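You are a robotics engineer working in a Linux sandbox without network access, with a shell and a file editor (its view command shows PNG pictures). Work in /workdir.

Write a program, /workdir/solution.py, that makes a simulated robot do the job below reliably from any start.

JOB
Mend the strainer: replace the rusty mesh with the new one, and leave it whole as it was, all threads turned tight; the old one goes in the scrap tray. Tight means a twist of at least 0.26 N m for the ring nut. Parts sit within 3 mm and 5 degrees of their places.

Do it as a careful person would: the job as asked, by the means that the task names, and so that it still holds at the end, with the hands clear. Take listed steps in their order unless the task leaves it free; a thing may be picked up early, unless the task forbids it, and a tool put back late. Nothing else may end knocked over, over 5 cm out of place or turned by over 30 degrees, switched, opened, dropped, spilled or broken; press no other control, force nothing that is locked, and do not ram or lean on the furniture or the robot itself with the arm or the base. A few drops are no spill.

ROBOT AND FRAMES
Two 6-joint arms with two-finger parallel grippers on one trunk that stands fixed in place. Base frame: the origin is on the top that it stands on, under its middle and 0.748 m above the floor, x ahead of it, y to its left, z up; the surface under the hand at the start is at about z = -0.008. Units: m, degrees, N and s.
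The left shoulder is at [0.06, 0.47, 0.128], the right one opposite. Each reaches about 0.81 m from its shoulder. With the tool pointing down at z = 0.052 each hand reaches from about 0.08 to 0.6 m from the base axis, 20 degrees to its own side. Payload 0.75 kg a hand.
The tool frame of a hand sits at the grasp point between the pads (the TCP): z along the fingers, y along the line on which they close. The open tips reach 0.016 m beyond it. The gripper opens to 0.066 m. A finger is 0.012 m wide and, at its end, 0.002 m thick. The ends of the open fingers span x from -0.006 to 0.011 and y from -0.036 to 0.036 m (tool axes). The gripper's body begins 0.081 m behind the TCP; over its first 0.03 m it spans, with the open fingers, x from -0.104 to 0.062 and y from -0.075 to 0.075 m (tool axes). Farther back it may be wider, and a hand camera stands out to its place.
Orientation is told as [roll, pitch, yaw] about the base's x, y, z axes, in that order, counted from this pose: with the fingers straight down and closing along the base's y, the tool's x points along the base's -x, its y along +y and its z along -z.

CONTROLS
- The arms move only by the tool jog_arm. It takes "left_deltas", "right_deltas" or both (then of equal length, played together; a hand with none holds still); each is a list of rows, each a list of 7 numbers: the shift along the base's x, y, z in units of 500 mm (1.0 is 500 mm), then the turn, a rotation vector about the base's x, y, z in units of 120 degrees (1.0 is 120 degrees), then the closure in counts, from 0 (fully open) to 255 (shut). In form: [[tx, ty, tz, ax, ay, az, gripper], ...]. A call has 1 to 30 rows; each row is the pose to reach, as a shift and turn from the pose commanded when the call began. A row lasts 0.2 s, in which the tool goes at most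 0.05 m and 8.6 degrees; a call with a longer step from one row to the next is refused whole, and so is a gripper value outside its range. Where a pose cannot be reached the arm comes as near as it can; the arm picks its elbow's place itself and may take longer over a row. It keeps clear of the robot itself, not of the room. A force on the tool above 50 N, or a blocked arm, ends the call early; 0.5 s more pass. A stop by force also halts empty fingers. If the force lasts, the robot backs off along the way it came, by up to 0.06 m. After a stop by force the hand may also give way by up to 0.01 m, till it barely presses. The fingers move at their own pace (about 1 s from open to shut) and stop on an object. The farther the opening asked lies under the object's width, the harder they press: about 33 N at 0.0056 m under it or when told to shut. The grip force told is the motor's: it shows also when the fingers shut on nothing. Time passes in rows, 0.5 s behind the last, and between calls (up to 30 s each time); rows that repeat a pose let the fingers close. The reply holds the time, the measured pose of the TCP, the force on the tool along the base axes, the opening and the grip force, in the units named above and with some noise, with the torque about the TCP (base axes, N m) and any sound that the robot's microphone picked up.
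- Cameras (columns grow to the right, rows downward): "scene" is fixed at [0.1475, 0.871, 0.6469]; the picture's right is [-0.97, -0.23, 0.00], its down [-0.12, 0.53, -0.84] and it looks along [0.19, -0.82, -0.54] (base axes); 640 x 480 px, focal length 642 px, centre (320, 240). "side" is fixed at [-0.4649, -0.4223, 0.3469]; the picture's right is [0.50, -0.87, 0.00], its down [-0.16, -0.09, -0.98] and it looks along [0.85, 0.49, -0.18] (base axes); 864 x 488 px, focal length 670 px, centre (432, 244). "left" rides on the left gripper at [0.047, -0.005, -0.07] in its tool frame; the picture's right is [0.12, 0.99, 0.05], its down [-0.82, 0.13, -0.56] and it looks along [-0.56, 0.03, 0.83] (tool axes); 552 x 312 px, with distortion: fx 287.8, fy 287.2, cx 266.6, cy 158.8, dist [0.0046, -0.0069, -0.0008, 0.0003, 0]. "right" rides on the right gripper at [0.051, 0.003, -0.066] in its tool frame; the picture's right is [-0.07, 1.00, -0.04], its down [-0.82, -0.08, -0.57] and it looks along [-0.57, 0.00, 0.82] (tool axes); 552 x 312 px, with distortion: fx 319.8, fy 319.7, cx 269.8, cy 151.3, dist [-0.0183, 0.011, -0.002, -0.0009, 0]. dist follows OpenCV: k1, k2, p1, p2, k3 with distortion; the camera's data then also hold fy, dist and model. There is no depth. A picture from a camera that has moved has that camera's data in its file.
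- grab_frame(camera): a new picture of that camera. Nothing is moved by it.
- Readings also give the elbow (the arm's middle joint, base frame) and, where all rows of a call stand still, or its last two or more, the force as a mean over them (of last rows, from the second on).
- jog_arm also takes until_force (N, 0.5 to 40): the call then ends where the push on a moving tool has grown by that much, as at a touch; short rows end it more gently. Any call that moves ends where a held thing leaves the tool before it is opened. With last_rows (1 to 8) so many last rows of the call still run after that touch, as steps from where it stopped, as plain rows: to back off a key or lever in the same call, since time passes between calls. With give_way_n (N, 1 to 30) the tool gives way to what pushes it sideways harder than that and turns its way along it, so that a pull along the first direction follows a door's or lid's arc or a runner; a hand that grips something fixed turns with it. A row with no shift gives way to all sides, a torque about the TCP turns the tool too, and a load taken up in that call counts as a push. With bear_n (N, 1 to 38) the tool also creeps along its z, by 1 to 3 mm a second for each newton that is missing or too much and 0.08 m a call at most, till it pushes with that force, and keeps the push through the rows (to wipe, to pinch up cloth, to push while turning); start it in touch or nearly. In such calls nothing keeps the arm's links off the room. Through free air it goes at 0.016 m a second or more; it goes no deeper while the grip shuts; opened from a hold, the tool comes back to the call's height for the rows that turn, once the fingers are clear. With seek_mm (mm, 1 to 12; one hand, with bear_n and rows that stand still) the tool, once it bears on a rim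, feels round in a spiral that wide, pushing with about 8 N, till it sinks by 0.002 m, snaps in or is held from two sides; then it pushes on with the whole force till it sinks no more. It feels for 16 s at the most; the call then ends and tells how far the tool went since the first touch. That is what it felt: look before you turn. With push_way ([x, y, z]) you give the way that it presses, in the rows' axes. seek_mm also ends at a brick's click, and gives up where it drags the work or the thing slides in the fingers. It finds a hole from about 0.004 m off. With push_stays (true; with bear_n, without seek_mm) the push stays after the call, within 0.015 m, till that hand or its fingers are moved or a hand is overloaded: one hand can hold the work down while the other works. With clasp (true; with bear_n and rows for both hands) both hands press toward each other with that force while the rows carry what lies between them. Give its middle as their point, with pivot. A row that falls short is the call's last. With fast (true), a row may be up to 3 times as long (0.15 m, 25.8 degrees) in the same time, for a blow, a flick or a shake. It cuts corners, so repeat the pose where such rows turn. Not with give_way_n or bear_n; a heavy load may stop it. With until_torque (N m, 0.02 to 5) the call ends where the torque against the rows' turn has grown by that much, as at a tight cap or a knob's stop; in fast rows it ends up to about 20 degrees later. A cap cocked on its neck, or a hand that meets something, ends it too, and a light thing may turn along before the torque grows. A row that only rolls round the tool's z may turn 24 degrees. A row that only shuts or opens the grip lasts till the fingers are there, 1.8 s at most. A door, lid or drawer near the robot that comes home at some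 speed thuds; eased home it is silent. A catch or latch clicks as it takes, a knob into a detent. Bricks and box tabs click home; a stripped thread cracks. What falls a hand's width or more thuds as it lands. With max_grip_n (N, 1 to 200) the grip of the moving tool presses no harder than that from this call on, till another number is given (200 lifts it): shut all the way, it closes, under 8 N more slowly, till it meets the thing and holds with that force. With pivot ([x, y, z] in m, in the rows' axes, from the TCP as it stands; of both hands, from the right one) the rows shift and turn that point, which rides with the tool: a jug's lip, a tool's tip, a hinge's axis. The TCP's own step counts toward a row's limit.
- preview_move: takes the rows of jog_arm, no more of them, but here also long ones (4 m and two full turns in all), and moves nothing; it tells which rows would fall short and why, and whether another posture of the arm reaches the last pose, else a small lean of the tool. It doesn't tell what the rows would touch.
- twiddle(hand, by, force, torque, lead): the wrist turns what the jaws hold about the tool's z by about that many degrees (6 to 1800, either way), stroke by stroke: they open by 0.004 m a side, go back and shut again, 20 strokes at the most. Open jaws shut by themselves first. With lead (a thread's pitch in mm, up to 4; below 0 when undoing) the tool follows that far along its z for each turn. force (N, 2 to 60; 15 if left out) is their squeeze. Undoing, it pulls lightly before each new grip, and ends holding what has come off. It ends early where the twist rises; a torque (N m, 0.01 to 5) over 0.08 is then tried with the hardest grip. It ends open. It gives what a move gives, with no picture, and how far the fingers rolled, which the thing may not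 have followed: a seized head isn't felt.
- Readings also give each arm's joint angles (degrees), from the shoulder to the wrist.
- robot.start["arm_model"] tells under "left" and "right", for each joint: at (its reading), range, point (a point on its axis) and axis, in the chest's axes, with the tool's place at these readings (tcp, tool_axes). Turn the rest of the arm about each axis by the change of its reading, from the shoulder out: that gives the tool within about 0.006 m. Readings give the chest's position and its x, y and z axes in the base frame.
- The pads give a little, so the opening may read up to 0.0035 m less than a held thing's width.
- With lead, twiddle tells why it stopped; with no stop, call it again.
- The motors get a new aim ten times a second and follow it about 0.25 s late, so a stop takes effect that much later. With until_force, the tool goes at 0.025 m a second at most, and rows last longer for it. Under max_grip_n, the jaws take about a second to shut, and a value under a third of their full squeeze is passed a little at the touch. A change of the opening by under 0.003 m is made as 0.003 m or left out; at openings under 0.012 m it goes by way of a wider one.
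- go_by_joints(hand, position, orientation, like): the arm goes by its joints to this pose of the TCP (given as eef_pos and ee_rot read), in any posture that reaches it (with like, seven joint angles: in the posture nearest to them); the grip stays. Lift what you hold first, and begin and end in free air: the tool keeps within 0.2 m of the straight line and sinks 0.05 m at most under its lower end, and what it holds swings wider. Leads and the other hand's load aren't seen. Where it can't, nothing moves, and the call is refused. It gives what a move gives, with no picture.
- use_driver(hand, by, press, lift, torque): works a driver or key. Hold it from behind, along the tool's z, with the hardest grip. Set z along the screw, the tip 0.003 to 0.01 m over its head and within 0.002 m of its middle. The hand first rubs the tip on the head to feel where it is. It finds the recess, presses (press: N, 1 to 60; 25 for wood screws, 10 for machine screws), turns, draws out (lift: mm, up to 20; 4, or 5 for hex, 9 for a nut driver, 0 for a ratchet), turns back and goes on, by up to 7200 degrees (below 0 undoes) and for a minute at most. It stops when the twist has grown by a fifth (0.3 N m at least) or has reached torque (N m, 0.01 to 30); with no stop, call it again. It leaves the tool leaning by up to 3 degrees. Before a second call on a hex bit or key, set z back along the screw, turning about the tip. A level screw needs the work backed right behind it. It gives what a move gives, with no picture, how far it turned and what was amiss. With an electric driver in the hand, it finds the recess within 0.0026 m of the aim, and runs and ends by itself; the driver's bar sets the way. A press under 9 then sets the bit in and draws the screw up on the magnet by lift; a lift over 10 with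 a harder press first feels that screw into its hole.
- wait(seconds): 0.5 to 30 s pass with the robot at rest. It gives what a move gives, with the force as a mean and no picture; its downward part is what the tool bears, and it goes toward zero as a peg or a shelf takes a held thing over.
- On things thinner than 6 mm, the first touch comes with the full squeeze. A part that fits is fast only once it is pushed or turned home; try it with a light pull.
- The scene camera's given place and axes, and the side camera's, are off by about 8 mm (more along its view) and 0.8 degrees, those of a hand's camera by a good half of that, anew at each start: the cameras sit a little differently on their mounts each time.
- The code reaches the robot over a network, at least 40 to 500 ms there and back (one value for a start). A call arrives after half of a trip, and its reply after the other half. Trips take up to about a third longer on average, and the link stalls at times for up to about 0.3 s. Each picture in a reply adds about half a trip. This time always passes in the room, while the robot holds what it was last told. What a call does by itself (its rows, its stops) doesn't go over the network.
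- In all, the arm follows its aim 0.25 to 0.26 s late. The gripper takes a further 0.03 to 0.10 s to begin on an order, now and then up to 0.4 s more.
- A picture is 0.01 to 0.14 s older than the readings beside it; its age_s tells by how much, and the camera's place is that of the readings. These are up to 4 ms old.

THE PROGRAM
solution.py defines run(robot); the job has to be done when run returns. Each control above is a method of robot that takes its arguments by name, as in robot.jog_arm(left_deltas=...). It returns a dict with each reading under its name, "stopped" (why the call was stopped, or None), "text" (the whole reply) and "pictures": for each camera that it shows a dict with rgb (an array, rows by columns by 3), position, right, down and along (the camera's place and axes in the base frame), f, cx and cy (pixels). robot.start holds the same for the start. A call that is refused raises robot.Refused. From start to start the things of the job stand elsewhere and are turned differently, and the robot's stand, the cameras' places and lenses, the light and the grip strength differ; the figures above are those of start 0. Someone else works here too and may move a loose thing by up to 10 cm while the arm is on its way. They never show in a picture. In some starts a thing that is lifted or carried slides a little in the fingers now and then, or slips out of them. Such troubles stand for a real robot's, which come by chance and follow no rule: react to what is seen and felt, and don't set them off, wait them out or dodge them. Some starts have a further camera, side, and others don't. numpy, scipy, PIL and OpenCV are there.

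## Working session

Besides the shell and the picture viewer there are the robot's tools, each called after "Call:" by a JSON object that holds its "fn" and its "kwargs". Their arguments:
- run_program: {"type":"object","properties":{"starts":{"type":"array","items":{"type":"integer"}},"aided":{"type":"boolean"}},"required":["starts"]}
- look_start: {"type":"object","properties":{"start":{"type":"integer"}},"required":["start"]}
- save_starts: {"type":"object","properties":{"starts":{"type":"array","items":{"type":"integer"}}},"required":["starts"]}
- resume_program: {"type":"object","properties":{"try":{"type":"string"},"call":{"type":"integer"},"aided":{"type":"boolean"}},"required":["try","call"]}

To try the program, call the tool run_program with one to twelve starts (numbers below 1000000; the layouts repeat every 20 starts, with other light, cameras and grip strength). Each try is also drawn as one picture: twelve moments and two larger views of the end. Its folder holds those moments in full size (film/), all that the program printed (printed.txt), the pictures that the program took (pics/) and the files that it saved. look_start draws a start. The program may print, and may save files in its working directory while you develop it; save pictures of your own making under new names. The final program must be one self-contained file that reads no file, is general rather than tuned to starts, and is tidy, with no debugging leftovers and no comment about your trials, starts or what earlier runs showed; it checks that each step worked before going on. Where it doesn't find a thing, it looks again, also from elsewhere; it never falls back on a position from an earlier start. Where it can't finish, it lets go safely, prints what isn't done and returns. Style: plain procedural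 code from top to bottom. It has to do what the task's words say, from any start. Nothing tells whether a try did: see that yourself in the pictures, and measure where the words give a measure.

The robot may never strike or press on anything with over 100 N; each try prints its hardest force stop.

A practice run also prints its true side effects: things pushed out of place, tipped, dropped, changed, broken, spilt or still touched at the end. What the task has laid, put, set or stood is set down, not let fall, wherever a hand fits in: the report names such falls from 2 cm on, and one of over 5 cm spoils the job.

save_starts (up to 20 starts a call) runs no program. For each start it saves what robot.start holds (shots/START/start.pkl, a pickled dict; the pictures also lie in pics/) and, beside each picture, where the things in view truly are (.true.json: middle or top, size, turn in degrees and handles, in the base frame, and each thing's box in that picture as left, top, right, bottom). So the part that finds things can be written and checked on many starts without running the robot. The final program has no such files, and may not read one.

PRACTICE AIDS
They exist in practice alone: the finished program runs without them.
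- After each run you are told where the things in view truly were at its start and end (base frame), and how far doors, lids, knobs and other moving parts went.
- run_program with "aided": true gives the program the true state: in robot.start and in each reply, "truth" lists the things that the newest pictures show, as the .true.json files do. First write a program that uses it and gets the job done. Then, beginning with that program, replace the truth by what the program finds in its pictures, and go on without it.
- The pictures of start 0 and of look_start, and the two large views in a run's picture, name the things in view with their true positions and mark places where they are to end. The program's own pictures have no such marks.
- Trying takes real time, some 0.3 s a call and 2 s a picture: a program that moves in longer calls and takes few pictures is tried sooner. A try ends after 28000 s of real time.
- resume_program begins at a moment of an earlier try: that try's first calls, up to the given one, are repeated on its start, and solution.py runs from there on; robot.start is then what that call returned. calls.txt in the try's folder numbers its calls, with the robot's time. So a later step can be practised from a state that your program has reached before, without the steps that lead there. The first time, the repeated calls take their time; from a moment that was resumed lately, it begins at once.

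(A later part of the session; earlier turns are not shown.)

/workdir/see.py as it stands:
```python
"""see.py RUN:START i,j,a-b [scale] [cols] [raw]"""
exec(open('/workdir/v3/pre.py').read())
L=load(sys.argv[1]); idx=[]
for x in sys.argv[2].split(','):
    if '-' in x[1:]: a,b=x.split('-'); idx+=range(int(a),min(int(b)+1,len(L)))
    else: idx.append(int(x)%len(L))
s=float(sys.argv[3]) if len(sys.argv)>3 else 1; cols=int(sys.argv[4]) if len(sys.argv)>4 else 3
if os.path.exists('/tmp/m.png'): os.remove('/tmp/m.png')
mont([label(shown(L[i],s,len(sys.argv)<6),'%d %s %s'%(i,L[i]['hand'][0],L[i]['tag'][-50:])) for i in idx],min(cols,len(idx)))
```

Call:
{"fn": "run_program", "kwargs": {"starts": [226,230,234,238,301,303,305,307,311,312,313,317], "aided": true}}

```text
start 226: the program ran to its end; ended at 1017 s after 769 calls; force stops 0; side effects: none; picture: runs/049_start226/film.png
truly, at the start (base frame, m): new mesh middle [0.178, -0.024, 0.031], turned -104.0 degrees; swirl plug middle [0.236, 0.073, 0.107], turned -76.0 degrees; strainer bowl middle [0.236, 0.073, 0.101], turned -76.0 degrees; ring nut middle [0.236, 0.073, 0.06], turned -76.0 degrees; drain knob middle [0.236, 0.073, 0.145], turned -76.0 degrees; rusty mesh middle [0.236, 0.073, 0.077], turned -76.0 degrees; scrap top [0.267, -0.151, 0.007], turned 50.0 degrees; scrap tray middle [0.267, -0.151, 0.014], turned 50.0 degrees; strainer head middle [0.236, 0.073, 0.033], turned -76.0 degrees; strainer board middle [0.292, 0.062, -0.001], turned -90.0 degrees; strainer leaflet middle [0.592, 0.289, 0.128], turned -93.0 degrees; teal t-shirt middle [0.58, -0.11, 0.027], its own corners (two of the hem, then the upper outer ends) [[0.659, -0.105, -0.003], [0.587, -0.114,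 -0.003], [0.53, -0.012, -0.004], [0.636, -0.186, -0.004]], the middle of its top edge [0.496, -0.088, 0.0], 20% lying open
truly, at the end (base frame, m): new mesh middle [0.229, 0.079, 0.077], turned -122.0 degrees; swirl plug middle [0.229, 0.079, 0.107], turned -84.0 degrees; strainer bowl middle [0.229, 0.079, 0.101], turned -68.0 degrees; ring nut middle [0.229, 0.079, 0.06], turned -5.0 degrees; drain knob middle [0.229, 0.079, 0.145], turned -68.0 degrees; rusty mesh middle [0.247, -0.139, 0.02], turned 141.0 degrees; scrap top [0.267, -0.152, 0.007], turned 51.0 degrees; scrap tray middle [0.267, -0.152, 0.014], turned 51.0 degrees; strainer head middle [0.229, 0.079, 0.033], turned -83.0 degrees; strainer board middle [0.292, 0.063, -0.001], turned -90.0 degrees; folded teal t-shirt middle [0.546, -0.394, 0.03], turned 91.0 degrees; folded teal t-shirt middle [0.544, -0.389, 0.009], turned 90.0 degrees; strainer leaflet middle [0.592, 0.289, 0.128], turned -93.0 degrees; linen tray middle [0.546, -0.391, 0.001], turned 90.0 degrees
Trouble plan {'heads': {8, 5, 6}, 'n': 0, 'take': {'new mesh': False, 'bowl': True}, 'tray': True, 'drop': {np.str_('new mesh')}}
Trouble INJ tray [ 6.4 38.5  0. ]
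Trouble INJ drop new mesh [170.4 -19.7  76.3]
Trouble: injected loss.
Trouble INJ head [-70.2  24.4   0. ] press_plug
Trouble: the strainer is not where it was.
Trouble INJ head [-60.5   4.5   0. ] press_plug
Trouble: the strainer is not where it was.
Trouble INJ bowl [24.5 19.9  0. ]
Trouble: the bowl is not where it was.
Trouble INJ head [-15.7 -83.7   0. ] fit_bowl/fit_part/seat
Trouble: the strainer is not where it was. steps 11 t 1017.1 L 152 M 612

start 230: the program ran to its end; ended at 790 s after 556 calls; force stops 0; side effects: none; picture: runs/049_start230/film.png
truly, at the start (base frame, m): new mesh middle [0.241, -0.088, 0.026], turned 146.0 degrees; swirl plug middle [0.22, 0.069, 0.102], turned -92.0 degrees; strainer bowl middle [0.22, 0.069, 0.096], turned -92.0 degrees; ring nut middle [0.22, 0.069, 0.054], turned -92.0 degrees; drain knob middle [0.22, 0.069, 0.139], turned -92.0 degrees; rusty mesh middle [0.22, 0.069, 0.072], turned -92.0 degrees; scrap top [0.351, -0.09, 0.002], turned -129.0 degrees; scrap tray middle [0.351, -0.09, 0.009], turned -129.0 degrees; strainer head middle [0.22, 0.069, 0.028], turned -92.0 degrees; strainer board middle [0.274, 0.079, -0.006], turned -82.0 degrees; strainer leaflet middle [0.512, 0.371, 0.123], turned -78.0 degrees; teal t-shirt middle [0.583, -0.054, 0.022], its own corners (two of the hem, then the upper outer ends) [[0.661, -0.038, -0.009], [0.59, -0.056, -0.009], [0.52, 0.037, -0.009], [0.648, -0.122, -0.009]], the middle of its top edge [0.497, -0.043, -0.005], 20% lying open
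truly, at the end (base frame, m): new mesh middle [0.244, -0.016, 0.026], turned -146.0 degrees; swirl plug middle [0.329, 0.069, 0.009], turned -132.0 degrees; strainer bowl middle [0.217, 0.229, 0.046], turned -133.0 degrees; ring nut middle [0.216, 0.23, 0.008], turned -71.0 degrees; drain knob middle [0.217, 0.229, 0.089], turned -133.0 degrees; rusty mesh middle [0.347, -0.09, 0.03], turned 99.0 degrees; scrap top [0.351, -0.089, 0.002], turned -129.0 degrees; strainer leaflet middle [0.512, 0.371, 0.123], turned -78.0 degrees; strainer head middle [0.219, 0.074, 0.028], turned -91.0 degrees; strainer board middle [0.274, 0.079, -0.006], turned -82.0 degrees; scrap tray middle [0.351, -0.089, 0.009], turned -129.0 degrees; folded teal t-shirt middle [0.586, -0.34, 0.025], turned 99.0 degrees; folded teal t-shirt middle [0.584, -0.335, 0.004], turned 97.0 degrees
Trouble plan {'heads': {3, 4, 6}, 'n': 0, 'take': {'new mesh': False, 'bowl': False}, 'tray': False, 'drop': {np.str_('old mesh')}}
Trouble INJ drop old mesh [ 307.  -168.1  105.4]
Trouble: injected loss.
Trouble INJ head [52.8 54.2  0. ] fit_part/seat
Trouble: a pose is out of reach.
Trouble INJ head [ 25.  -91.3   0. ] fit_part/seat
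Trouble: the strainer is not where it was.
Trouble: the strainer is not where it was.
Trouble: the strainer is not where it was.
Trouble: the strainer is not where it was.
Trouble: the strainer is not where it was.
Not done: fit the new mesh.
Not done: fit the plug.
Not done: press the plug home.
Not done: fit the bowl.
Not done: tighten the ring nut. steps 7 t 790.2 L 126 M 423

start 234: the program ran to its end; ended at 1131 s after 815 calls; force stops 1, the hardest at 53 N; side effects: wf worn was dropped, not set down; picture: runs/049_start234/film.png
truly, at the start (base frame, m): new mesh middle [0.189, -0.121, 0.029], turned -48.0 degrees; swirl plug middle [0.288, -0.043, 0.105], turned -100.0 degrees; strainer bowl middle [0.288, -0.043, 0.099], turned -100.0 degrees; ring nut middle [0.288, -0.043, 0.058], turned -100.0 degrees; drain knob middle [0.288, -0.043, 0.143], turned -100.0 degrees; rusty mesh middle [0.288, -0.043, 0.075], turned -100.0 degrees; scrap top [0.384, -0.211, 0.005], turned 159.0 degrees; strainer head middle [0.288, -0.043, 0.031], turned -100.0 degrees; strainer board middle [0.343, -0.019, -0.003], turned -93.0 degrees; scrap tray middle [0.384, -0.211, 0.012], turned 159.0 degrees; strainer leaflet middle [0.657, 0.209, 0.126], turned -94.0 degrees; teal t-shirt middle [0.619, -0.209, 0.025], its own corners (two of the hem, then the upper outer ends) [[0.698, -0.209, -0.005], [0.626, -0.213, -0.005], [0.576, -0.108, -0.006], [0.669, -0.289, -0.006]], the middle of its top edge [0.537, -0.182, -0.002], 20% lying open
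truly, at the end (base frame, m): new mesh middle [0.283, -0.045, 0.075], turned -25.0 degrees; swirl plug middle [0.283, -0.045, 0.106], turned -101.0 degrees; strainer bowl middle [0.295, -0.165, 0.027], turned -69.0 degrees; ring nut middle [0.284, -0.172, 0.029], turned 123.0 degrees; drain knob middle [0.332, -0.142, 0.025], turned -67.0 degrees; rusty mesh middle [0.328, -0.071, 0.017], turned -72.0 degrees; scrap top [0.392, -0.216, 0.005], turned 153.0 degrees; scrap tray middle [0.392, -0.216, 0.012], turned 153.0 degrees; strainer head middle [0.283, -0.045, 0.031], turned -94.0 degrees; strainer board middle [0.342, -0.02, -0.003], turned -93.0 degrees; folded teal t-shirt middle [0.566, -0.491, 0.028], turned 87.0 degrees
Trouble plan {'heads': {8, 3, 7}, 'n': 0, 'take': {'new mesh': True, 'bowl': True}, 'tray': False, 'drop': {np.str_('old mesh')}}
Trouble INJ drop old mesh [ 369.1 -113.7  108.4]
Trouble: injected loss.
Trouble: the right arm was stopped: stopped in row 7 (right hand): the force on the tool passed its limit at 53 N (the readings are from after the stop); the commanded pose is now the measured one.
Trouble: the old mesh is not where it was.
Trouble: the old mesh is not where it was.
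Trouble: the old mesh is not where it was.
Trouble: the old mesh is not where it was.
Not done: put the old mesh in the tray.
Trouble INJ new mesh [-29.9  37.7   0. ]
Trouble: the new mesh is not where it was.
Trouble INJ head [-50.8  50.3   0. ] fit_part/seat
Trouble: the strainer is not where it was.
Trouble: the bowl is nowhere to be seen.
Trouble: the bowl is nowhere to be seen.
Trouble: the bowl is nowhere to be seen.
Trouble: the bowl is nowhere to be seen.
Trouble: the bowl is nowhere to be seen.
Trouble: the bowl is nowhere to be seen.
Not done: fit the bowl.
Not done: tighten the ring nut. steps 10 t 1130.6 L 222 M 579

start 238: the program ran to its end; ended at 1450 s after 918 calls; force stops 0; side effects: none; picture: runs/049_start238/film.png
truly, at the start (base frame, m): new mesh middle [0.184, -0.182, 0.028], turned -75.0 degrees; swirl plug middle [0.217, 0.046, 0.104], turned -85.0 degrees; strainer bowl middle [0.217, 0.046, 0.098], turned -85.0 degrees; ring nut middle [0.217, 0.046, 0.057], turned -85.0 degrees; drain knob middle [0.217, 0.046, 0.141], turned -85.0 degrees; rusty mesh middle [0.217, 0.046, 0.074], turned -85.0 degrees; scrap top [0.336, -0.107, 0.004], turned -130.0 degrees; scrap tray middle [0.336, -0.107, 0.011], turned -130.0 degrees; strainer head middle [0.217, 0.046, 0.03], turned -85.0 degrees; strainer board middle [0.273, 0.041, -0.004], turned -87.0 degrees; strainer leaflet middle [0.544, 0.291, 0.125], turned -86.0 degrees; teal t-shirt middle [0.568, -0.12, 0.024], its own corners (two of the hem, then the upper outer ends) [[0.646, -0.112, -0.006], [0.575, -0.123, -0.007], [0.514, -0.024, -0.007], [0.626, -0.195, -0.007]], the middle of its top edge [0.483, -0.101, -0.003], 20% lying open
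truly, at the end (base frame, m): new mesh middle [0.221, 0.059, 0.074], turned -139.0 degrees; swirl plug middle [0.221, 0.059, 0.104], turned -85.0 degrees; strainer bowl middle [0.221, 0.059, 0.098], turned -70.0 degrees; ring nut middle [0.221, 0.059, 0.056], turned -33.0 degrees; drain knob middle [0.221, 0.059, 0.141], turned -61.0 degrees; rusty mesh middle [0.342, -0.095, 0.032], turned 78.0 degrees; scrap top [0.337, -0.105, 0.004], turned -130.0 degrees; strainer head middle [0.221, 0.059, 0.03], turned -84.0 degrees; scrap tray middle [0.337, -0.105, 0.011], turned -130.0 degrees; strainer leaflet middle [0.544, 0.291, 0.125], turned -86.0 degrees; strainer board middle [0.274, 0.043, -0.004], turned -88.0 degrees; folded teal t-shirt middle [0.543, -0.405, 0.027], turned 93.0 degrees; folded teal t-shirt middle [0.542, -0.4, 0.006], turned 92.0 degrees; linen tray middle [0.543, -0.402, -0.002], turned 93.0 degrees
Trouble plan {'heads': {8, 4, 6}, 'n': 0, 'take': {'new mesh': True, 'bowl': False}, 'tray': True, 'drop': {np.str_('none')}}
Trouble INJ tray [-50.7  57.6   0. ]
Trouble INJ new mesh [-22.3  43.7   0. ]
Trouble: the new mesh is not where it was.
Trouble INJ head [22.   7.4  0. ] fit_part/seat
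Trouble: the strainer is not where it was.
Trouble INJ head [-58.  -13.8   0. ] press_plug
Trouble: the strainer is not where it was.
Trouble INJ head [ 12.7 -64.1   0. ] fit_bowl/fit_part/seat
Trouble: the strainer is not where it was. steps 11 t 1450.1 L 188 M 726

start 301: the program ran to its end; ended at 1030 s after 840 calls; force stops 0; side effects: none; picture: runs/049_start301/film.png
truly, at the start (base frame, m): new mesh middle [0.253, -0.095, 0.035], turned 156.0 degrees; swirl plug middle [0.211, 0.106, 0.112], turned -94.0 degrees; strainer bowl middle [0.211, 0.106, 0.105], turned -94.0 degrees; ring nut middle [0.211, 0.106, 0.064], turned -94.0 degrees; drain knob middle [0.211, 0.106, 0.149], turned -94.0 degrees; rusty mesh middle [0.211, 0.106, 0.081], turned -94.0 degrees; scrap top [0.361, -0.063, 0.012], turned 101.0 degrees; strainer leaflet middle [0.529, 0.331, 0.132], turned -85.0 degrees; strainer head middle [0.211, 0.106, 0.038], turned -94.0 degrees; strainer board middle [0.282, 0.099, 0.004], turned -79.0 degrees
truly, at the end (base frame, m): new mesh middle [0.211, 0.115, 0.081], turned -171.0 degrees; swirl plug middle [0.211, 0.115, 0.112], turned -95.0 degrees; strainer bowl middle [0.211, 0.115, 0.105], turned -92.0 degrees; ring nut middle [0.211, 0.115, 0.064], turned -38.0 degrees; drain knob middle [0.211, 0.115, 0.149], turned -92.0 degrees; rusty mesh middle [0.362, -0.057, 0.039], turned 67.0 degrees; scrap top [0.36, -0.063, 0.012], turned 101.0 degrees; strainer head middle [0.211, 0.115, 0.038], turned -93.0 degrees; strainer board middle [0.282, 0.1, 0.004], turned -79.0 degrees; strainer leaflet middle [0.529, 0.331, 0.132], turned -85.0 degrees; scrap tray middle [0.36, -0.063, 0.019], turned 101.0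 degrees
Trouble plan {'heads': {8, 0, 6}, 'n': 0, 'take': {'new mesh': False, 'bowl': True}, 'tray': True, 'drop': {np.str_('old mesh')}}
Trouble INJ head [-25.9  -4.6   0. ] open_up/unscrew/straddle
Trouble: the strainer is not where it was.
Trouble INJ tray [-87.2  44.6   0. ]
Trouble INJ drop old mesh [264.3  -0.8 115.7]
Trouble: injected loss.
Trouble: a pose is out of reach.
Trouble INJ head [-21.6 -18.    0. ] fit_part/seat
Trouble: the strainer is not where it was.
Trouble INJ head [35.4 62.9  0. ] press_plug
Trouble: the strainer is not where it was.
Trouble INJ bowl [-38.2  40.    0. ]
Trouble: the bowl is not where it was. steps 11 t 1030.3 L 170 M 664

start 303: the program ran to its end; ended at 1168 s after 767 calls; force stops 0; side effects: none; picture: runs/049_start303/film.png
truly, at the start (base frame, m): new mesh middle [0.17, 0.067, 0.029], turned 51.0 degrees; swirl plug middle [0.259, 0.061, 0.105], turned -91.0 degrees; strainer bowl middle [0.259, 0.061, 0.099], turned -91.0 degrees; ring nut middle [0.259, 0.061, 0.057], turned -91.0 degrees; drain knob middle [0.259, 0.061, 0.142], turned -91.0 degrees; rusty mesh middle [0.259, 0.061, 0.075], turned -91.0 degrees; scrap top [0.374, -0.094, 0.005], turned -16.0 degrees; strainer head middle [0.259, 0.061, 0.031], turned -91.0 degrees; scrap tray middle [0.374, -0.094, 0.012], turned -16.0 degrees; strainer board middle [0.316, 0.061, -0.003], turned -85.0 degrees; strainer leaflet middle [0.59, 0.322, 0.126], turned -78.0 degrees; teal t-shirt middle [0.617, -0.088, 0.025], its own corners (two of the hem, then the upper outer ends) [[0.696, -0.076, -0.006], [0.625, -0.091, -0.006], [0.56, 0.006, -0.006], [0.679, -0.16, -0.006]], the middle of its top edge [0.532, -0.072, -0.002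], 20% lying open
truly, at the end (base frame, m): new mesh middle [0.262, 0.067, 0.075], turned 115.0 degrees; swirl plug middle [0.262, 0.066, 0.105], turned -86.0 degrees; strainer bowl middle [0.263, 0.067, 0.099], turned -86.0 degrees; ring nut middle [0.263, 0.067, 0.057], turned -29.0 degrees; drain knob middle [0.263, 0.067, 0.142], turned -86.0 degrees; rusty mesh middle [0.356, -0.099, 0.033], turned 136.0 degrees; scrap top [0.374, -0.093, 0.005], turned -16.0 degrees; strainer head middle [0.263, 0.067, 0.031], turned -87.0 degrees; scrap tray middle [0.374, -0.093, 0.012], turned -16.0 degrees; strainer board middle [0.316, 0.062, -0.003], turned -85.0 degrees; strainer leaflet middle [0.59, 0.322, 0.126], turned -78.0 degrees
Trouble plan {'heads': {1, 2, 4}, 'n': 0, 'take': {'new mesh': False, 'bowl': True}, 'tray': True, 'drop': {np.str_('new mesh')}}
Trouble INJ head [17.4 -7.6  0. ] open_up/lift_off
Trouble INJ head [-43.7 -75.3   0. ] draw_plug/lift_off
Trouble: the strainer is not where it was.
Trouble INJ tray [-15.2  -5.4   0. ]
Trouble INJ drop new mesh [168.6  70.6  70.1]
Trouble: injected loss.
Trouble INJ head [-61.1 -71.3   0. ] fit_part/seat
Trouble: the strainer is not where it was.
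Trouble INJ bowl [55.5 42.7  0. ]
Trouble: the bowl is not where it was. steps 11 t 1167.7 L 146 M 617

start 305: the program ran to its end; ended at 997 s after 789 calls; force stops 0; side effects: none; picture: runs/049_start305/film.png
truly, at the start (base frame, m): new mesh middle [0.122, -0.185, 0.028], turned 155.0 degrees; swirl plug middle [0.2, 0.042, 0.105], turned -102.0 degrees; strainer bowl middle [0.2, 0.042, 0.098], turned -102.0 degrees; ring nut middle [0.2, 0.042, 0.057], turned -102.0 degrees; drain knob middle [0.2, 0.042, 0.142], turned -102.0 degrees; rusty mesh middle [0.2, 0.042, 0.074], turned -102.0 degrees; scrap top [0.28, -0.145, 0.005], turned 17.0 degrees; scrap tray middle [0.28, -0.145, 0.012], turned 17.0 degrees; strainer head middle [0.2, 0.042, 0.031], turned -102.0 degrees; strainer board middle [0.263, 0.028, -0.003], turned -102.0 degrees; teal t-shirt middle [0.506, -0.204, 0.025], its own corners (two of the hem, then the upper outer ends) [[0.585, -0.216, -0.006], [0.512, -0.209, -0.006], [0.479, -0.097, -0.006], [0.543, -0.291, -0.006]], the middle of its top edge [0.429, -0.163, -0.002], 20% lying open; strainer leaflet middle [0.584, 0.165, 0.125], turned -106.0 degrees; folded teal t-shirt middle [0.41, -0.473, 0.028], turned 78.0 degrees; folded teal t-shirt middle [0.409, -0.468, 0.007], turned 77.0 degrees; linen tray middle [0.41, -0.47, -0.001], turned 78.0 degrees
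truly, at the end (base frame, m): new mesh middle [0.192, 0.055, 0.074], turned 54.0 degrees; swirl plug middle [0.191, 0.054, 0.105], turned -122.0 degrees; strainer bowl middle [0.192, 0.055, 0.098], turned -114.0 degrees; ring nut middle [0.192, 0.055, 0.057], turned -54.0 degrees; drain knob middle [0.192, 0.055, 0.142], turned -114.0 degrees; rusty mesh middle [0.273, -0.139, 0.032], turned 161.0 degrees; scrap top [0.279, -0.144, 0.005], turned 17.0 degrees; scrap tray middle [0.279, -0.144, 0.012], turned 17.0 degrees; folded teal t-shirt middle [0.41, -0.473, 0.028], turned 78.0 degrees; folded teal t-shirt middle [0.409, -0.468, 0.007], turned 77.0 degrees; linen tray middle [0.41, -0.47, -0.001], turned 78.0 degrees; strainer head middle [0.192, 0.055, 0.031], turned -112.0 degrees; teal t-shirt middle [0.506, -0.204, 0.025], its own corners (two of the hem, then the upper outer ends) [[0.585, -0.216, -0.006], [0.512, -0.209, -0.006], [0.479, -0.097, -0.006], [0.543, -0.291, -0.006]], the middle of its top edge [0.429, -0.163, -0.002], 20% lying open; strainer board middle [0.263, 0.029, -0.003], turned -102.0 degrees; strainer leaflet middle [0.584, 0.165, 0.125], turned -106.0 degrees
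Trouble plan {'heads': {8, 3, 7}, 'n': 0, 'take': {'new mesh': True, 'bowl': False}, 'tray': False, 'drop': {np.str_('new mesh')}}
Trouble INJ new mesh [  6.4 -45.3   0. ]
Trouble: the new mesh is not where it was.
Trouble INJ drop new mesh [ 115.9 -180.8   71.2]
Trouble: injected loss.
Trouble INJ head [30.6 25.9  0. ] fit_part/seat
Trouble: a pose is out of reach.
Trouble INJ head [-28.2 -42.3   0. ] fit_bowl/fit_part/seat
Trouble: the strainer is not where it was.
Trouble INJ head [-76.7 -49.3   0. ] fit_bowl/fit_part/seat
Trouble: the strainer is not where it was. steps 11 t 997.3 L 156 M 628

start 307: the program ran to its end; ended at 1269 s after 763 calls; force stops 0; side effects: none; picture: runs/049_start307/film.png
truly, at the start (base frame, m): new mesh middle [0.131, -0.065, 0.033], turned -40.0 degrees; swirl plug middle [0.205, 0.088, 0.11], turned -102.0 degrees; strainer bowl middle [0.205, 0.088, 0.103], turned -102.0 degrees; ring nut middle [0.205, 0.088, 0.062], turned -102.0 degrees; drain knob middle [0.205, 0.088, 0.147], turned -102.0 degrees; rusty mesh middle [0.205, 0.088, 0.079], turned -102.0 degrees; scrap top [0.311, -0.107, 0.01], turned 92.0 degrees; scrap tray middle [0.311, -0.107, 0.017], turned 92.0 degrees; strainer head middle [0.205, 0.088, 0.036], turned -102.0 degrees; strainer board middle [0.259, 0.076, 0.002], turned -91.0 degrees; strainer leaflet middle [0.534, 0.332, 0.13], turned -91.0 degrees; teal t-shirt middle [0.544, -0.102, 0.03], its own corners (two of the hem, then the upper outer ends) [[0.623, -0.098, -0.001], [0.551, -0.105, -0.001], [0.496, -0.003, -0.001], [0.598, -0.179, -0.001]], the middle of its top edge [0.46, -0.078, 0.003], 20% lying open; folded teal t-shirt middle [0.504, -0.385, 0.033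], turned 90.0 degrees
truly, at the end (base frame, m): new mesh middle [0.194, 0.09, 0.079], turned -61.0 degrees; swirl plug middle [0.194, 0.09, 0.11], turned -120.0 degrees; strainer bowl middle [0.195, 0.091, 0.103], turned -117.0 degrees; ring nut middle [0.195, 0.091, 0.062], turned -82.0 degrees; drain knob middle [0.195, 0.091, 0.147], turned -117.0 degrees; rusty mesh middle [0.304, -0.128, 0.037], turned 157.0 degrees; scrap top [0.31, -0.106, 0.01], turned 92.0 degrees; strainer head middle [0.195, 0.091, 0.036], turned -110.0 degrees; scrap tray middle [0.31, -0.106, 0.017], turned 92.0 degrees; strainer board middle [0.259, 0.076, 0.002], turned -91.0 degrees; strainer leaflet middle [0.534, 0.332, 0.13], turned -91.0 degrees; folded teal t-shirt middle [0.504, -0.385, 0.033], turned 90.0 degrees; folded teal t-shirt middle [0.503, -0.38, 0.012], turned 89.0 degrees; linen tray middle [0.504, -0.382, 0.004], turned 89.0 degrees
Trouble plan {'heads': {2, 4, 6}, 'n': 0, 'take': {'new mesh': False, 'bowl': True}, 'tray': True, 'drop': {np.str_('new mesh')}}
Trouble INJ head [ 19.2 -28.1   0. ] draw_plug/lift_off
Trouble: the strainer is not where it was.
Trouble INJ tray [ -9.3 -20.6   0. ]
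Trouble INJ drop new mesh [125.3 -57.4  79.4]
Trouble: injected loss.
Trouble INJ head [83.5 34.9  0. ] fit_part/seat
Trouble: a pose is out of reach.
Trouble INJ head [  4.9 -78.9   0. ] fit_part/seat
Trouble: the strainer is not where it was.
Trouble INJ bowl [-58.8  10.    0. ]
Trouble: the bowl is not where it was. steps 11 t 1269.2 L 148 M 610

start 311: the program ran to its end; ended at 1164 s after 728 calls; force stops 0; side effects: none; picture: runs/049_start311/film.png
truly, at the start (base frame, m): new mesh middle [0.111, -0.169, 0.03], turned 177.0 degrees; swirl plug middle [0.207, -0.016, 0.106], turned -88.0 degrees; strainer bowl middle [0.207, -0.016, 0.1], turned -88.0 degrees; ring nut middle [0.207, -0.016, 0.058], turned -88.0 degrees; drain knob middle [0.207, -0.016, 0.143], turned -88.0 degrees; rusty mesh middle [0.207, -0.016, 0.076], turned -88.0 degrees; scrap top [0.28, -0.202, 0.006], turned 89.0 degrees; scrap tray middle [0.28, -0.202, 0.013], turned 89.0 degrees; strainer head middle [0.207, -0.016, 0.032], turned -88.0 degrees; teal t-shirt middle [0.506, -0.245, 0.026], its own corners (two of the hem, then the upper outer ends) [[0.585, -0.256, -0.005], [0.512, -0.25, -0.005], [0.477, -0.139, -0.005], [0.545, -0.331, -0.005]], the middle of its top edge [0.428, -0.207, -0.001], 20% lying open; strainer board middle [0.258, -0.019, -0.002], turned -101.0 degrees; folded teal t-shirt middle [0.416, -0.517, 0.029], turned 80.0 degrees; folded teal t-shirt middle [0.415, -0.511, 0.008], turned 78.0 degrees; linen tray middle [0.416, -0.514, 0.0], turned 79.0 degrees
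truly, at the end (base frame, m): new mesh middle [0.21, -0.032, 0.076], turned 95.0 degrees; swirl plug middle [0.21, -0.032, 0.106], turned -95.0 degrees; strainer bowl middle [0.21, -0.031, 0.1], turned -48.0 degrees; ring nut middle [0.21, -0.031, 0.058], turned 5.0 degrees; drain knob middle [0.21, -0.031, 0.143], turned -48.0 degrees; rusty mesh middle [0.284, -0.208, 0.034], turned 143.0 degrees; scrap top [0.28, -0.204, 0.006], turned 89.0 degrees; scrap tray middle [0.28, -0.204, 0.013], turned 89.0 degrees; folded teal t-shirt middle [0.416, -0.517, 0.029], turned 80.0 degrees; folded teal t-shirt middle [0.415, -0.511, 0.008], turned 78.0 degrees; linen tray middle [0.416, -0.514, 0.0], turned 79.0 degrees; strainer head middle [0.21, -0.031, 0.032], turned -94.0 degrees; teal t-shirt middle [0.506, -0.245, 0.026], its own corners (two of the hem, then the upper outer ends) [[0.585, -0.256, -0.005], [0.512, -0.25, -0.005], [0.477, -0.139, -0.005], [0.545, -0.331, -0.005]], the middle of its top edge [0.428, -0.207, -0.001], 20% lying open; strainer board middle [0.258, -0.022, -0.002], turned -101.0 degrees
Trouble plan {'heads': {4, 6, 7}, 'n': 0, 'take': {'new mesh': True, 'bowl': False}, 'tray': False, 'drop': {np.str_('new mesh')}}
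Trouble INJ new mesh [ 44.5 -59.6   0. ]
Trouble: the new mesh is not where it was.
Trouble INJ drop new mesh [ 107.5 -166.5   76.2]
Trouble: injected loss.
Trouble INJ head [-18.1  70.8   0. ] fit_part/seat
Trouble: the strainer is not where it was.
Trouble INJ head [ 19.2 -57.4   0. ] press_plug
Trouble: a pose is out of reach.
Trouble INJ head [ 13.7 -52.7   0. ] press_plug
Trouble: a pose is out of reach. steps 11 t 1164.0 L 139 M 584

start 312: the program ran to its end; ended at 742 s after 324 calls; force stops 0; side effects: none; picture: runs/049_start312/film.png
truly, at the start (base frame, m): new mesh middle [0.013, -0.094, 0.009], turned -102.0 degrees; swirl plug middle [0.158, 0.03, 0.109], turned -101.0 degrees; strainer bowl middle [0.158, 0.03, 0.103], turned -101.0 degrees; ring nut middle [0.158, 0.03, 0.062], turned -101.0 degrees; drain knob middle [0.158, 0.03, 0.146], turned -101.0 degrees; rusty mesh middle [0.158, 0.03, 0.079], turned -101.0 degrees; scrap top [0.233, -0.163, 0.009], turned 79.0 degrees; scrap tray middle [0.233, -0.163, 0.016], turned 79.0 degrees; strainer head middle [0.158, 0.03, 0.035], turned -101.0 degrees; strainer board middle [0.222, 0.017, 0.001], turned -101.0 degrees; teal t-shirt middle [0.471, -0.208, 0.029], its own corners (two of the hem, then the upper outer ends) [[0.549, -0.218, -0.001], [0.477, -0.213, -0.002], [0.441, -0.102, -0.002], [0.51, -0.294, -0.002]], the middle of its top edge [0.392, -0.17, 0.002], 20% lying open; strainer leaflet middle [0.553, 0.122, 0.13], turned -101.0 degrees; folded teal t-shirt middle [0.381, -0.48, 0.032], turned 80.0 degrees; folded teal t-shirt middle [0.381, -0.474, 0.011], turned 78.0 degrees; linen tray middle [0.381, -0.477, 0.003], turned 79.0 degrees
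truly, at the end (base frame, m): new mesh middle [0.272, -0.352, 0.018], turned 136.0 degrees; swirl plug middle [0.158, 0.03, 0.109], turned -101.0 degrees; strainer bowl middle [0.158, 0.03, 0.103], turned -101.0 degrees; ring nut middle [0.158, 0.03, 0.062], turned -101.0 degrees; drain knob middle [0.158, 0.03, 0.146], turned -101.0 degrees; rusty mesh middle [0.158, 0.03, 0.079], turned -101.0 degrees; scrap top [0.233, -0.163, 0.009], turned 79.0 degrees; scrap tray middle [0.233, -0.163, 0.016], turned 79.0 degrees; folded teal t-shirt middle [0.381, -0.48, 0.032], turned 80.0 degrees; folded teal t-shirt middle [0.381, -0.474, 0.011], turned 78.0 degrees; linen tray middle [0.381, -0.477, 0.003], turned 79.0 degrees; teal t-shirt middle [0.471, -0.208, 0.029], its own corners (two of the hem, then the upper outer ends) [[0.549, -0.218, -0.001], [0.477, -0.213, -0.002], [0.441, -0.102, -0.002], [0.51, -0.294, -0.002]], the middle of its top edge [0.392, -0.17, 0.002], 20% lying open; strainer head middle [0.158, 0.03, 0.035], turned -101.0 degrees; strainer board middle [0.222, 0.017, 0.001], turned -101.0 degrees; strainer leaflet middle [0.553, 0.122, 0.13], turned -101.0 degrees
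Trouble plan {'heads': {1, 4, 6}, 'n': 0, 'take': {'new mesh': True, 'bowl': False}, 'tray': False, 'drop': {np.str_('new mesh')}}
Trouble: the fingers missed the new mesh.
Trouble: the new mesh is nowhere to be seen.
Trouble: the new mesh is nowhere to be seen.
Trouble: the new mesh is nowhere to be seen.
Trouble: the new mesh is nowhere to be seen.
Trouble: the new mesh is nowhere to be seen.
Not done: find the parts.
Not done: open the strainer.
Not done: draw the plug.
Not done: take the old mesh out.
Not done: put the old mesh in the tray.
Not done: fit the new mesh.
Not done: fit the plug.
Not done: press the plug home.
Not done: fit the bowl.
Not done: tighten the ring nut.
Trouble: a pose is out of reach. steps 2 t 741.7 L 117 M 200

start 313: the program ran to its end; ended at 1150 s after 901 calls; force stops 0; side effects: none; picture: runs/049_start313/film.png
truly, at the start (base frame, m): new mesh middle [0.098, 0.081, 0.031], turned 114.0 degrees; swirl plug middle [0.163, 0.027, 0.107], turned -101.0 degrees; strainer bowl middle [0.163, 0.027, 0.101], turned -101.0 degrees; ring nut middle [0.163, 0.027, 0.06], turned -101.0 degrees; drain knob middle [0.163, 0.027, 0.144], turned -101.0 degrees; rusty mesh middle [0.163, 0.027, 0.077], turned -101.0 degrees; scrap top [0.198, -0.122, 0.007], turned -160.0 degrees; scrap tray middle [0.198, -0.122, 0.014], turned -160.0 degrees; strainer head middle [0.163, 0.027, 0.033], turned -101.0 degrees; strainer board middle [0.232, 0.026, -0.001], turned -101.0 degrees; teal t-shirt middle [0.478, -0.202, 0.027], its own corners (two of the hem, then the upper outer ends) [[0.556, -0.213, -0.003], [0.484, -0.207, -0.004], [0.449, -0.095, -0.004], [0.516, -0.288, -0.004]], the middle of its top edge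 [0.4, -0.162, 0.0], 20% lying open; strainer leaflet middle [0.55, 0.176, 0.128], turned -102.0 degrees
truly, at the end (base frame, m): new mesh middle [0.159, 0.033, 0.077], turned 107.0 degrees; swirl plug middle [0.159, 0.032, 0.107], turned -109.0 degrees; strainer bowl middle [0.159, 0.033, 0.101], turned -101.0 degrees; ring nut middle [0.159, 0.033, 0.059], turned -34.0 degrees; drain knob middle [0.159, 0.033, 0.144], turned -101.0 degrees; rusty mesh middle [0.23, -0.103, 0.035], turned 177.0 degrees; scrap top [0.197, -0.121, 0.007], turned -160.0 degrees; folded teal t-shirt middle [0.385, -0.472, 0.03], turned 79.0 degrees; folded teal t-shirt middle [0.385, -0.467, 0.009], turned 78.0 degrees; scrap tray middle [0.197, -0.121, 0.014], turned -160.0 degrees; linen tray middle [0.386, -0.469, 0.001], turned 79.0 degrees; teal t-shirt middle [0.478, -0.202, 0.027], its own corners (two of the hem, then the upper outer ends) [[0.556, -0.213, -0.003], [0.484, -0.207, -0.004], [0.449, -0.095, -0.004], [0.516, -0.288, -0.004]], the middle of its top edge [0.4, -0.162, 0.0], 20% lying open; strainer head middle [0.159, 0.033, 0.033], turned -102.0 degrees; strainer board middle [0.231, 0.028, -0.001], turned -102.0 degrees; strainer leaflet middle [0.55, 0.176, 0.128], turned -102.0 degrees
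Trouble plan {'heads': {8, 1, 4}, 'n': 0, 'take': {'new mesh': True, 'bowl': False}, 'tray': False, 'drop': {np.str_('old mesh')}}
Trouble INJ head [35.2 75.7  0. ] open_up/lift_off
Trouble: the strainer is not where it was.
Trouble INJ head [-6.6 17.1  0. ] draw_plug/lift_off
Trouble INJ drop old mesh [222.1 -99.6 110.8]
Trouble: injected loss.
Trouble INJ new mesh [0. 0. 0.]
Trouble INJ head [75.4  1.1  0. ] fit_bowl/fit_part/seat
Trouble: the strainer is not where it was. steps 11 t 1150.0 L 147 M 751

start 317: the program ran to its end; ended at 1892 s after 1514 calls; force stops 0; side effects: wf worn was dropped, not set down; picture: runs/049_start317/film.png
truly, at the start (base frame, m): new mesh middle [0.17, -0.206, 0.026], turned -156.0 degrees; swirl plug middle [0.215, 0.012, 0.103], turned -84.0 degrees; strainer bowl middle [0.215, 0.012, 0.096], turned -84.0 degrees; ring nut middle [0.215, 0.012, 0.055], turned -84.0 degrees; drain knob middle [0.215, 0.012, 0.14], turned -84.0 degrees; rusty mesh middle [0.215, 0.012, 0.072], turned -84.0 degrees; scrap top [0.334, -0.156, 0.003], turned 81.0 degrees; strainer head middle [0.215, 0.012, 0.029], turned -84.0 degrees; scrap tray middle [0.334, -0.156, 0.01], turned 81.0 degrees; strainer board middle [0.274, 0.001, -0.005], turned -90.0 degrees; teal t-shirt middle [0.562, -0.173, 0.023], its own corners (two of the hem, then the upper outer ends) [[0.641, -0.168, -0.008], [0.569, -0.176, -0.008], [0.512, -0.074, -0.008], [0.617, -0.249, -0.008]], the middle of its top edge [0.478, -0.15, -0.004], 20% lying open; strainer leaflet middle [0.547, 0.223, 0.123], turned -93.0 degrees; folded teal t-shirt middle [0.526, -0.456, 0.026], turned 91.0 degrees; folded teal t-shirt middle [0.524, -0.451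, 0.005], turned 89.0 degrees
truly, at the end (base frame, m): new mesh middle [0.216, 0.025, 0.072], turned 142.0 degrees; swirl plug middle [0.215, 0.025, 0.1], turned -49.0 degrees; strainer bowl middle [0.217, 0.026, 0.096], turned -83.0 degrees; ring nut middle [0.217, 0.026, 0.055], turned 36.0 degrees; drain knob middle [0.217, 0.026, 0.14], turned -83.0 degrees; rusty mesh middle [0.2, -0.337, 0.003], turned 143.0 degrees; scrap top [0.335, -0.157, 0.003], turned 81.0 degrees; scrap tray middle [0.335, -0.157, 0.01], turned 81.0 degrees; strainer head middle [0.217, 0.026, 0.029], turned -84.0 degrees; strainer leaflet middle [0.547, 0.223, 0.123], turned -93.0 degrees; folded teal t-shirt middle [0.526, -0.456, 0.026], turned 91.0 degrees; folded teal t-shirt middle [0.524, -0.451, 0.005], turned 89.0 degrees; strainer board middle [0.275, 0.0, -0.005], turned -90.0 degrees; linen tray middle [0.526, -0.453, -0.003], turned 90.0 degrees; teal t-shirt middle [0.562, -0.173, 0.023], its own corners (two of the hem, then the upper outer ends) [[0.641, -0.168, -0.008], [0.569, -0.176, -0.008], [0.512, -0.074, -0.008], [0.617, -0.249, -0.008]], the middle of its top edge [0.478, -0.15, -0.004], 20% lying open
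Trouble plan {'heads': {8, 1, 2}, 'n': 0, 'take': {'new mesh': False, 'bowl': False}, 'tray': False, 'drop': {np.str_('old mesh')}}
Trouble INJ head [-24.1 -14.7   0. ] open_up/lift_off
Trouble: the strainer is not where it was.
Trouble INJ head [-18.2  34.8   0. ] open_up/unscrew/straddle
Trouble: the strainer is not where it was.
Trouble INJ drop old mesh [ 295.1 -213.7  107.7]
Trouble: injected loss.
Trouble: the left arm was stopped: stopped in row 8 (left hand): the held thing left the tool; the commanded pose is now the measured one.
Trouble: the fingers missed the old mesh.
Trouble: the fingers missed the old mesh.
Trouble: row 1 steps farther than a row can; nothing moved.
Trouble: row 1 steps farther than a row can; nothing moved.
Not done: put the old mesh in the tray.
Trouble INJ head [75.6 57.3  0. ] press_plug
Trouble: the strainer is not where it was.
Trouble: the plug does not go home.
Trouble: the plug does not go home. steps 11 t 1891.9 L 249 M 1254
```

```bash
cd /workdir; head -16 runs/049_start312/out.txt | cut -c1-220; python3 tr.py 049:312 12 50 new | cut -c1-240; python3 see.py 049:312 12-27 0.7 4
```

```text
Trouble plan {'heads': {1, 4, 6}, 'n': 0, 'take': {'new mesh': True, 'bowl': False}, 'tray': False, 'drop': {np.str_('new mesh')}}
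#0 survey t 0.00 L 0 M 0
skew left 0.46 [73.1 17.7 -1.3] [-0.1  0.6  0.2]
skew right -0.52 [ 76.3 -11.4   2.2] [-1.  -0.6  0.7]
confirm [  8.9 -99.8  15.5] 0.22 0.16 False (array([  8.4, -93.2,  11.6]), np.float64(0.22802803251478407), np.float64(0.04211935507399694), np.False_)
SLID new mesh [ 7.2 -0.1 -7.9]
apart -50 0.28 [-25.8   0.9  60. ]
apart -50 0.25 [-14.3  -3.5  47. ]
apart -25 0.25 [ 2.3  1.1 22.2]
apart -8 0.25 [-2.1 -0.1  7.6]
apart 4 0.22 [ 3.2 -1.1 -9.9]
apart 4 0.25 [-0.4  1.8 -0.4]
apart 13 0.22 [ -4.    1.  -14.9]
Trouble: the fingers missed the new mesh.
skew left 0.87 [73.4 17.6  0.9] [-0.4  1.1  0.5]
SLID new mesh [-15.3   0.1   4.1]

  L8 mesh 0.23 d-0.8,2.1,-3.5 a-55.4,13.5; T:mesh 13,-94 z-6 y-102 t90
12 r travel/travel/glide -74.9,-155.6,113.5 y-194 F -0,0,2 w65.9   
13 r travel/travel/glide -74.4,-158.3,73.3 y-194 F -0,-0,1 w65.9   
14 r take_lying/grip/nudge -74.8,-157.8,72.0 y-193 F 0,0,1 w47.9   
  L9 mesh 0.24 d1.9,-0.7,-4.2 a-55.5,12.9; T:mesh 13,-94 z-6 y-102 t90
15 r take_lying/settle/glide -112.8,-129.6,45.8 y-193 F -2,-2,1 w47.9   
  L10 mesh 0.18 d1.4,-0.1,0.6 a-55.8,11.7; T:mesh 13,-94 z-6 y-102 t90
16 r take_lying/settle/glide -125.9,-125.0,27.5 y-192 F 1,0,1 w47.9   
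  L11 mesh 0.20 d3.1,1.7,2.0 a-55.4,13.2; T:mesh 13,-94 z-6 y-102 t90
17 r take_lying/settle/glide -127.7,-122.2,23.3 y-193 F 9,-20,23 w49.7   
18 r take_lying/settle/glide -127.9,-121.8,23.2 y-193 F 7,-17,20 w49.7   
19 r take_lying/settle/glide -128.1,-121.0,23.2 y-193 F 10,-22,25 w49.7   
20 r take_lying/settle/glide -128.1,-120.7,23.2 y-193 F 9,-21,25 w49.7   
21 r take_lying/settle/glide -128.5,-120.1,23.2 y-193 F 9,-21,22 w49.7   
22 r take_lying/settle/glide -128.5,-119.2,22.9 y-193 F 9,-21,24 w49.7   
23 r take_lying/settle/glide -128.5,-118.4,23.6 y-194 F 9,-20,24 w49.7   
  L12 mesh 0.18 d-0.9,0.2,1.1 a-55.5,12.9; T:mesh 13,-94 z-6 y-102 t90
24 r take_lying/feel/nudge -128.6,-118.2,23.6 y-193 F 9,-20,25 w49.7   
25 r take_lying/ease/nudge -131.8,-116.7,23.4 y-193 F -0,-3,0 w47.9   
26 r seize/grip/nudge -132.0,-115.6,23.7 y-193 F 0,-3,2 w23.8   
27 r find_standing/take_lying/glide -104.0,-134.2,67.8 y-193 F -0,0,-4 w23.0 foot -147.9,-118.6,49.5  
  L13 mesh 0.28 d10.7,-2.7,-1.8 a54.9,-13.9; T:mesh 43,-105 z32 y-98 t92
28 l hand_over/grip/nudge 52.3,304.6,241.0 y-43 F 3,-2,2 w65.9   
29 r travel/travel/glide -104.2,-134.5,148.3 y-193 F -0,0,-3 w23.0 foot -146.2,-119.7,130.8  
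30 r travel/travel/glide -16.8,-167.2,199.6 y83 F -2,-4,-2 w23.0 foot -14.1,-141.3,159.4  
31 r travel/travel/glide 77.3,-200.1,253.8 y-0 F -2,-3,-3 w23.0 foot 103.4,-199.6,213.6  
32 l travel/travel/glide 80.5,147.9,260.7 y-0 F -2,3,-3 w65.9   
33 r find_standing/hand_over/glide 42.5,-71.2,275.8 y90 F -2,-3,-2 w23.0 foot 42.4,-27.6,256.1  
34 l find_standing/hand_over/glide 14.5,59.3,265.2 y-103 F 0,0,2 w65.9   
  L14 mesh 0.36 d-0.2,-10.4,2.8 a0.2,-56.8; T:mesh 199,-33 z241 y-175 t95
  L15 mesh 0.31 d1.1,-5.9,-0.4 a0.4,-56.8; T:mesh 199,-33 z241 y-175 t95
35 l reach_for_offer/settle/glide 28.9,4.8,251.0 y-179 F -1,4,-0 w65.9   
36 l reach_for_offer/settle/creep 26.9,2.0,252.6 y-172 F -1,4,-0 w65.9    | 27.7,2.4,252.0/1 
  L16 mesh 0.31 d0.6,-2.5,-0.2 a1.8,-56.7; T:mesh 199,-33 z241 y-175 t95
38 l reach_for_offer/settle/glide 37.1,-6.5,248.1 y-173 F -1,3,1 w65.9   
  L17 mesh 0.29 d2.1,2.9,-0.7 a6.2,-56.3; T:mesh 199,-33 z241 y-175 t95
39 l reach_for_offer/settle/glide 56.4,-23.9,251.5 y-175 F -1,3,1 w65.9   
40 l reach_for_offer/settle/creep 56.3,-23.5,254.5 y-170 F 0,3,0 w65.9   
  L18 mesh 0.27 d-2.8,2.8,0.4 a0.7,-56.8; T:mesh 199,-33 z241 y-175 t95
41 l reach_for_offer/settle/glide 57.0,-37.1,255.6 y-174 F -1,4,0 w65.9   
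  L19 mesh 0.25 d-0.2,2.3,-0.4 a13.4,-54.8; T:mesh 199,-33 z241 y-175 t95
42 l reach_for_offer/settle/glide 60.9,-47.5,256.4 y-175 F -1,4,0 w65.9   
  L20 mesh 0.23 d-6.6,6.5,-0.9 a6.1,-56.1; T:mesh 199,-33 z241 y-175 t95
43 l reach_for_offer/settle/glide 55.2,-43.9,260.5 y-175 F 1,-4,-1 w65.9   
44 l reach_for_offer/settle/creep 56.4,-42.2,258.0 y-175 F 1,-4,-2 w65.9   
  L21 mesh 0.26 d-3.2,3.0,0.2 a2.0,-56.7; T:mesh 199,-33 z241 y-175 t95
45 l reach_for_offer/settle/glide 61.7,-52.6,257.5 y-177 F -2,12,-1 w65.9   
46 l reach_for_offer/settle/creep 62.8,-53.7,257.0 y-178 F -0,16,-2 w65.9    | 62.7,-53.9,257.0/-2  | 60.3,-54.3,258.5/-1 
  L22 mesh 0.23 d-5.5,4.5,-0.6 a2.3,-56.5; T:mesh 204,-36 z240 y-175 t95
49 l seize/grip/nudge 62.1,-53.6,264.9 y-160 F 1,22,-0 w31.0   
```

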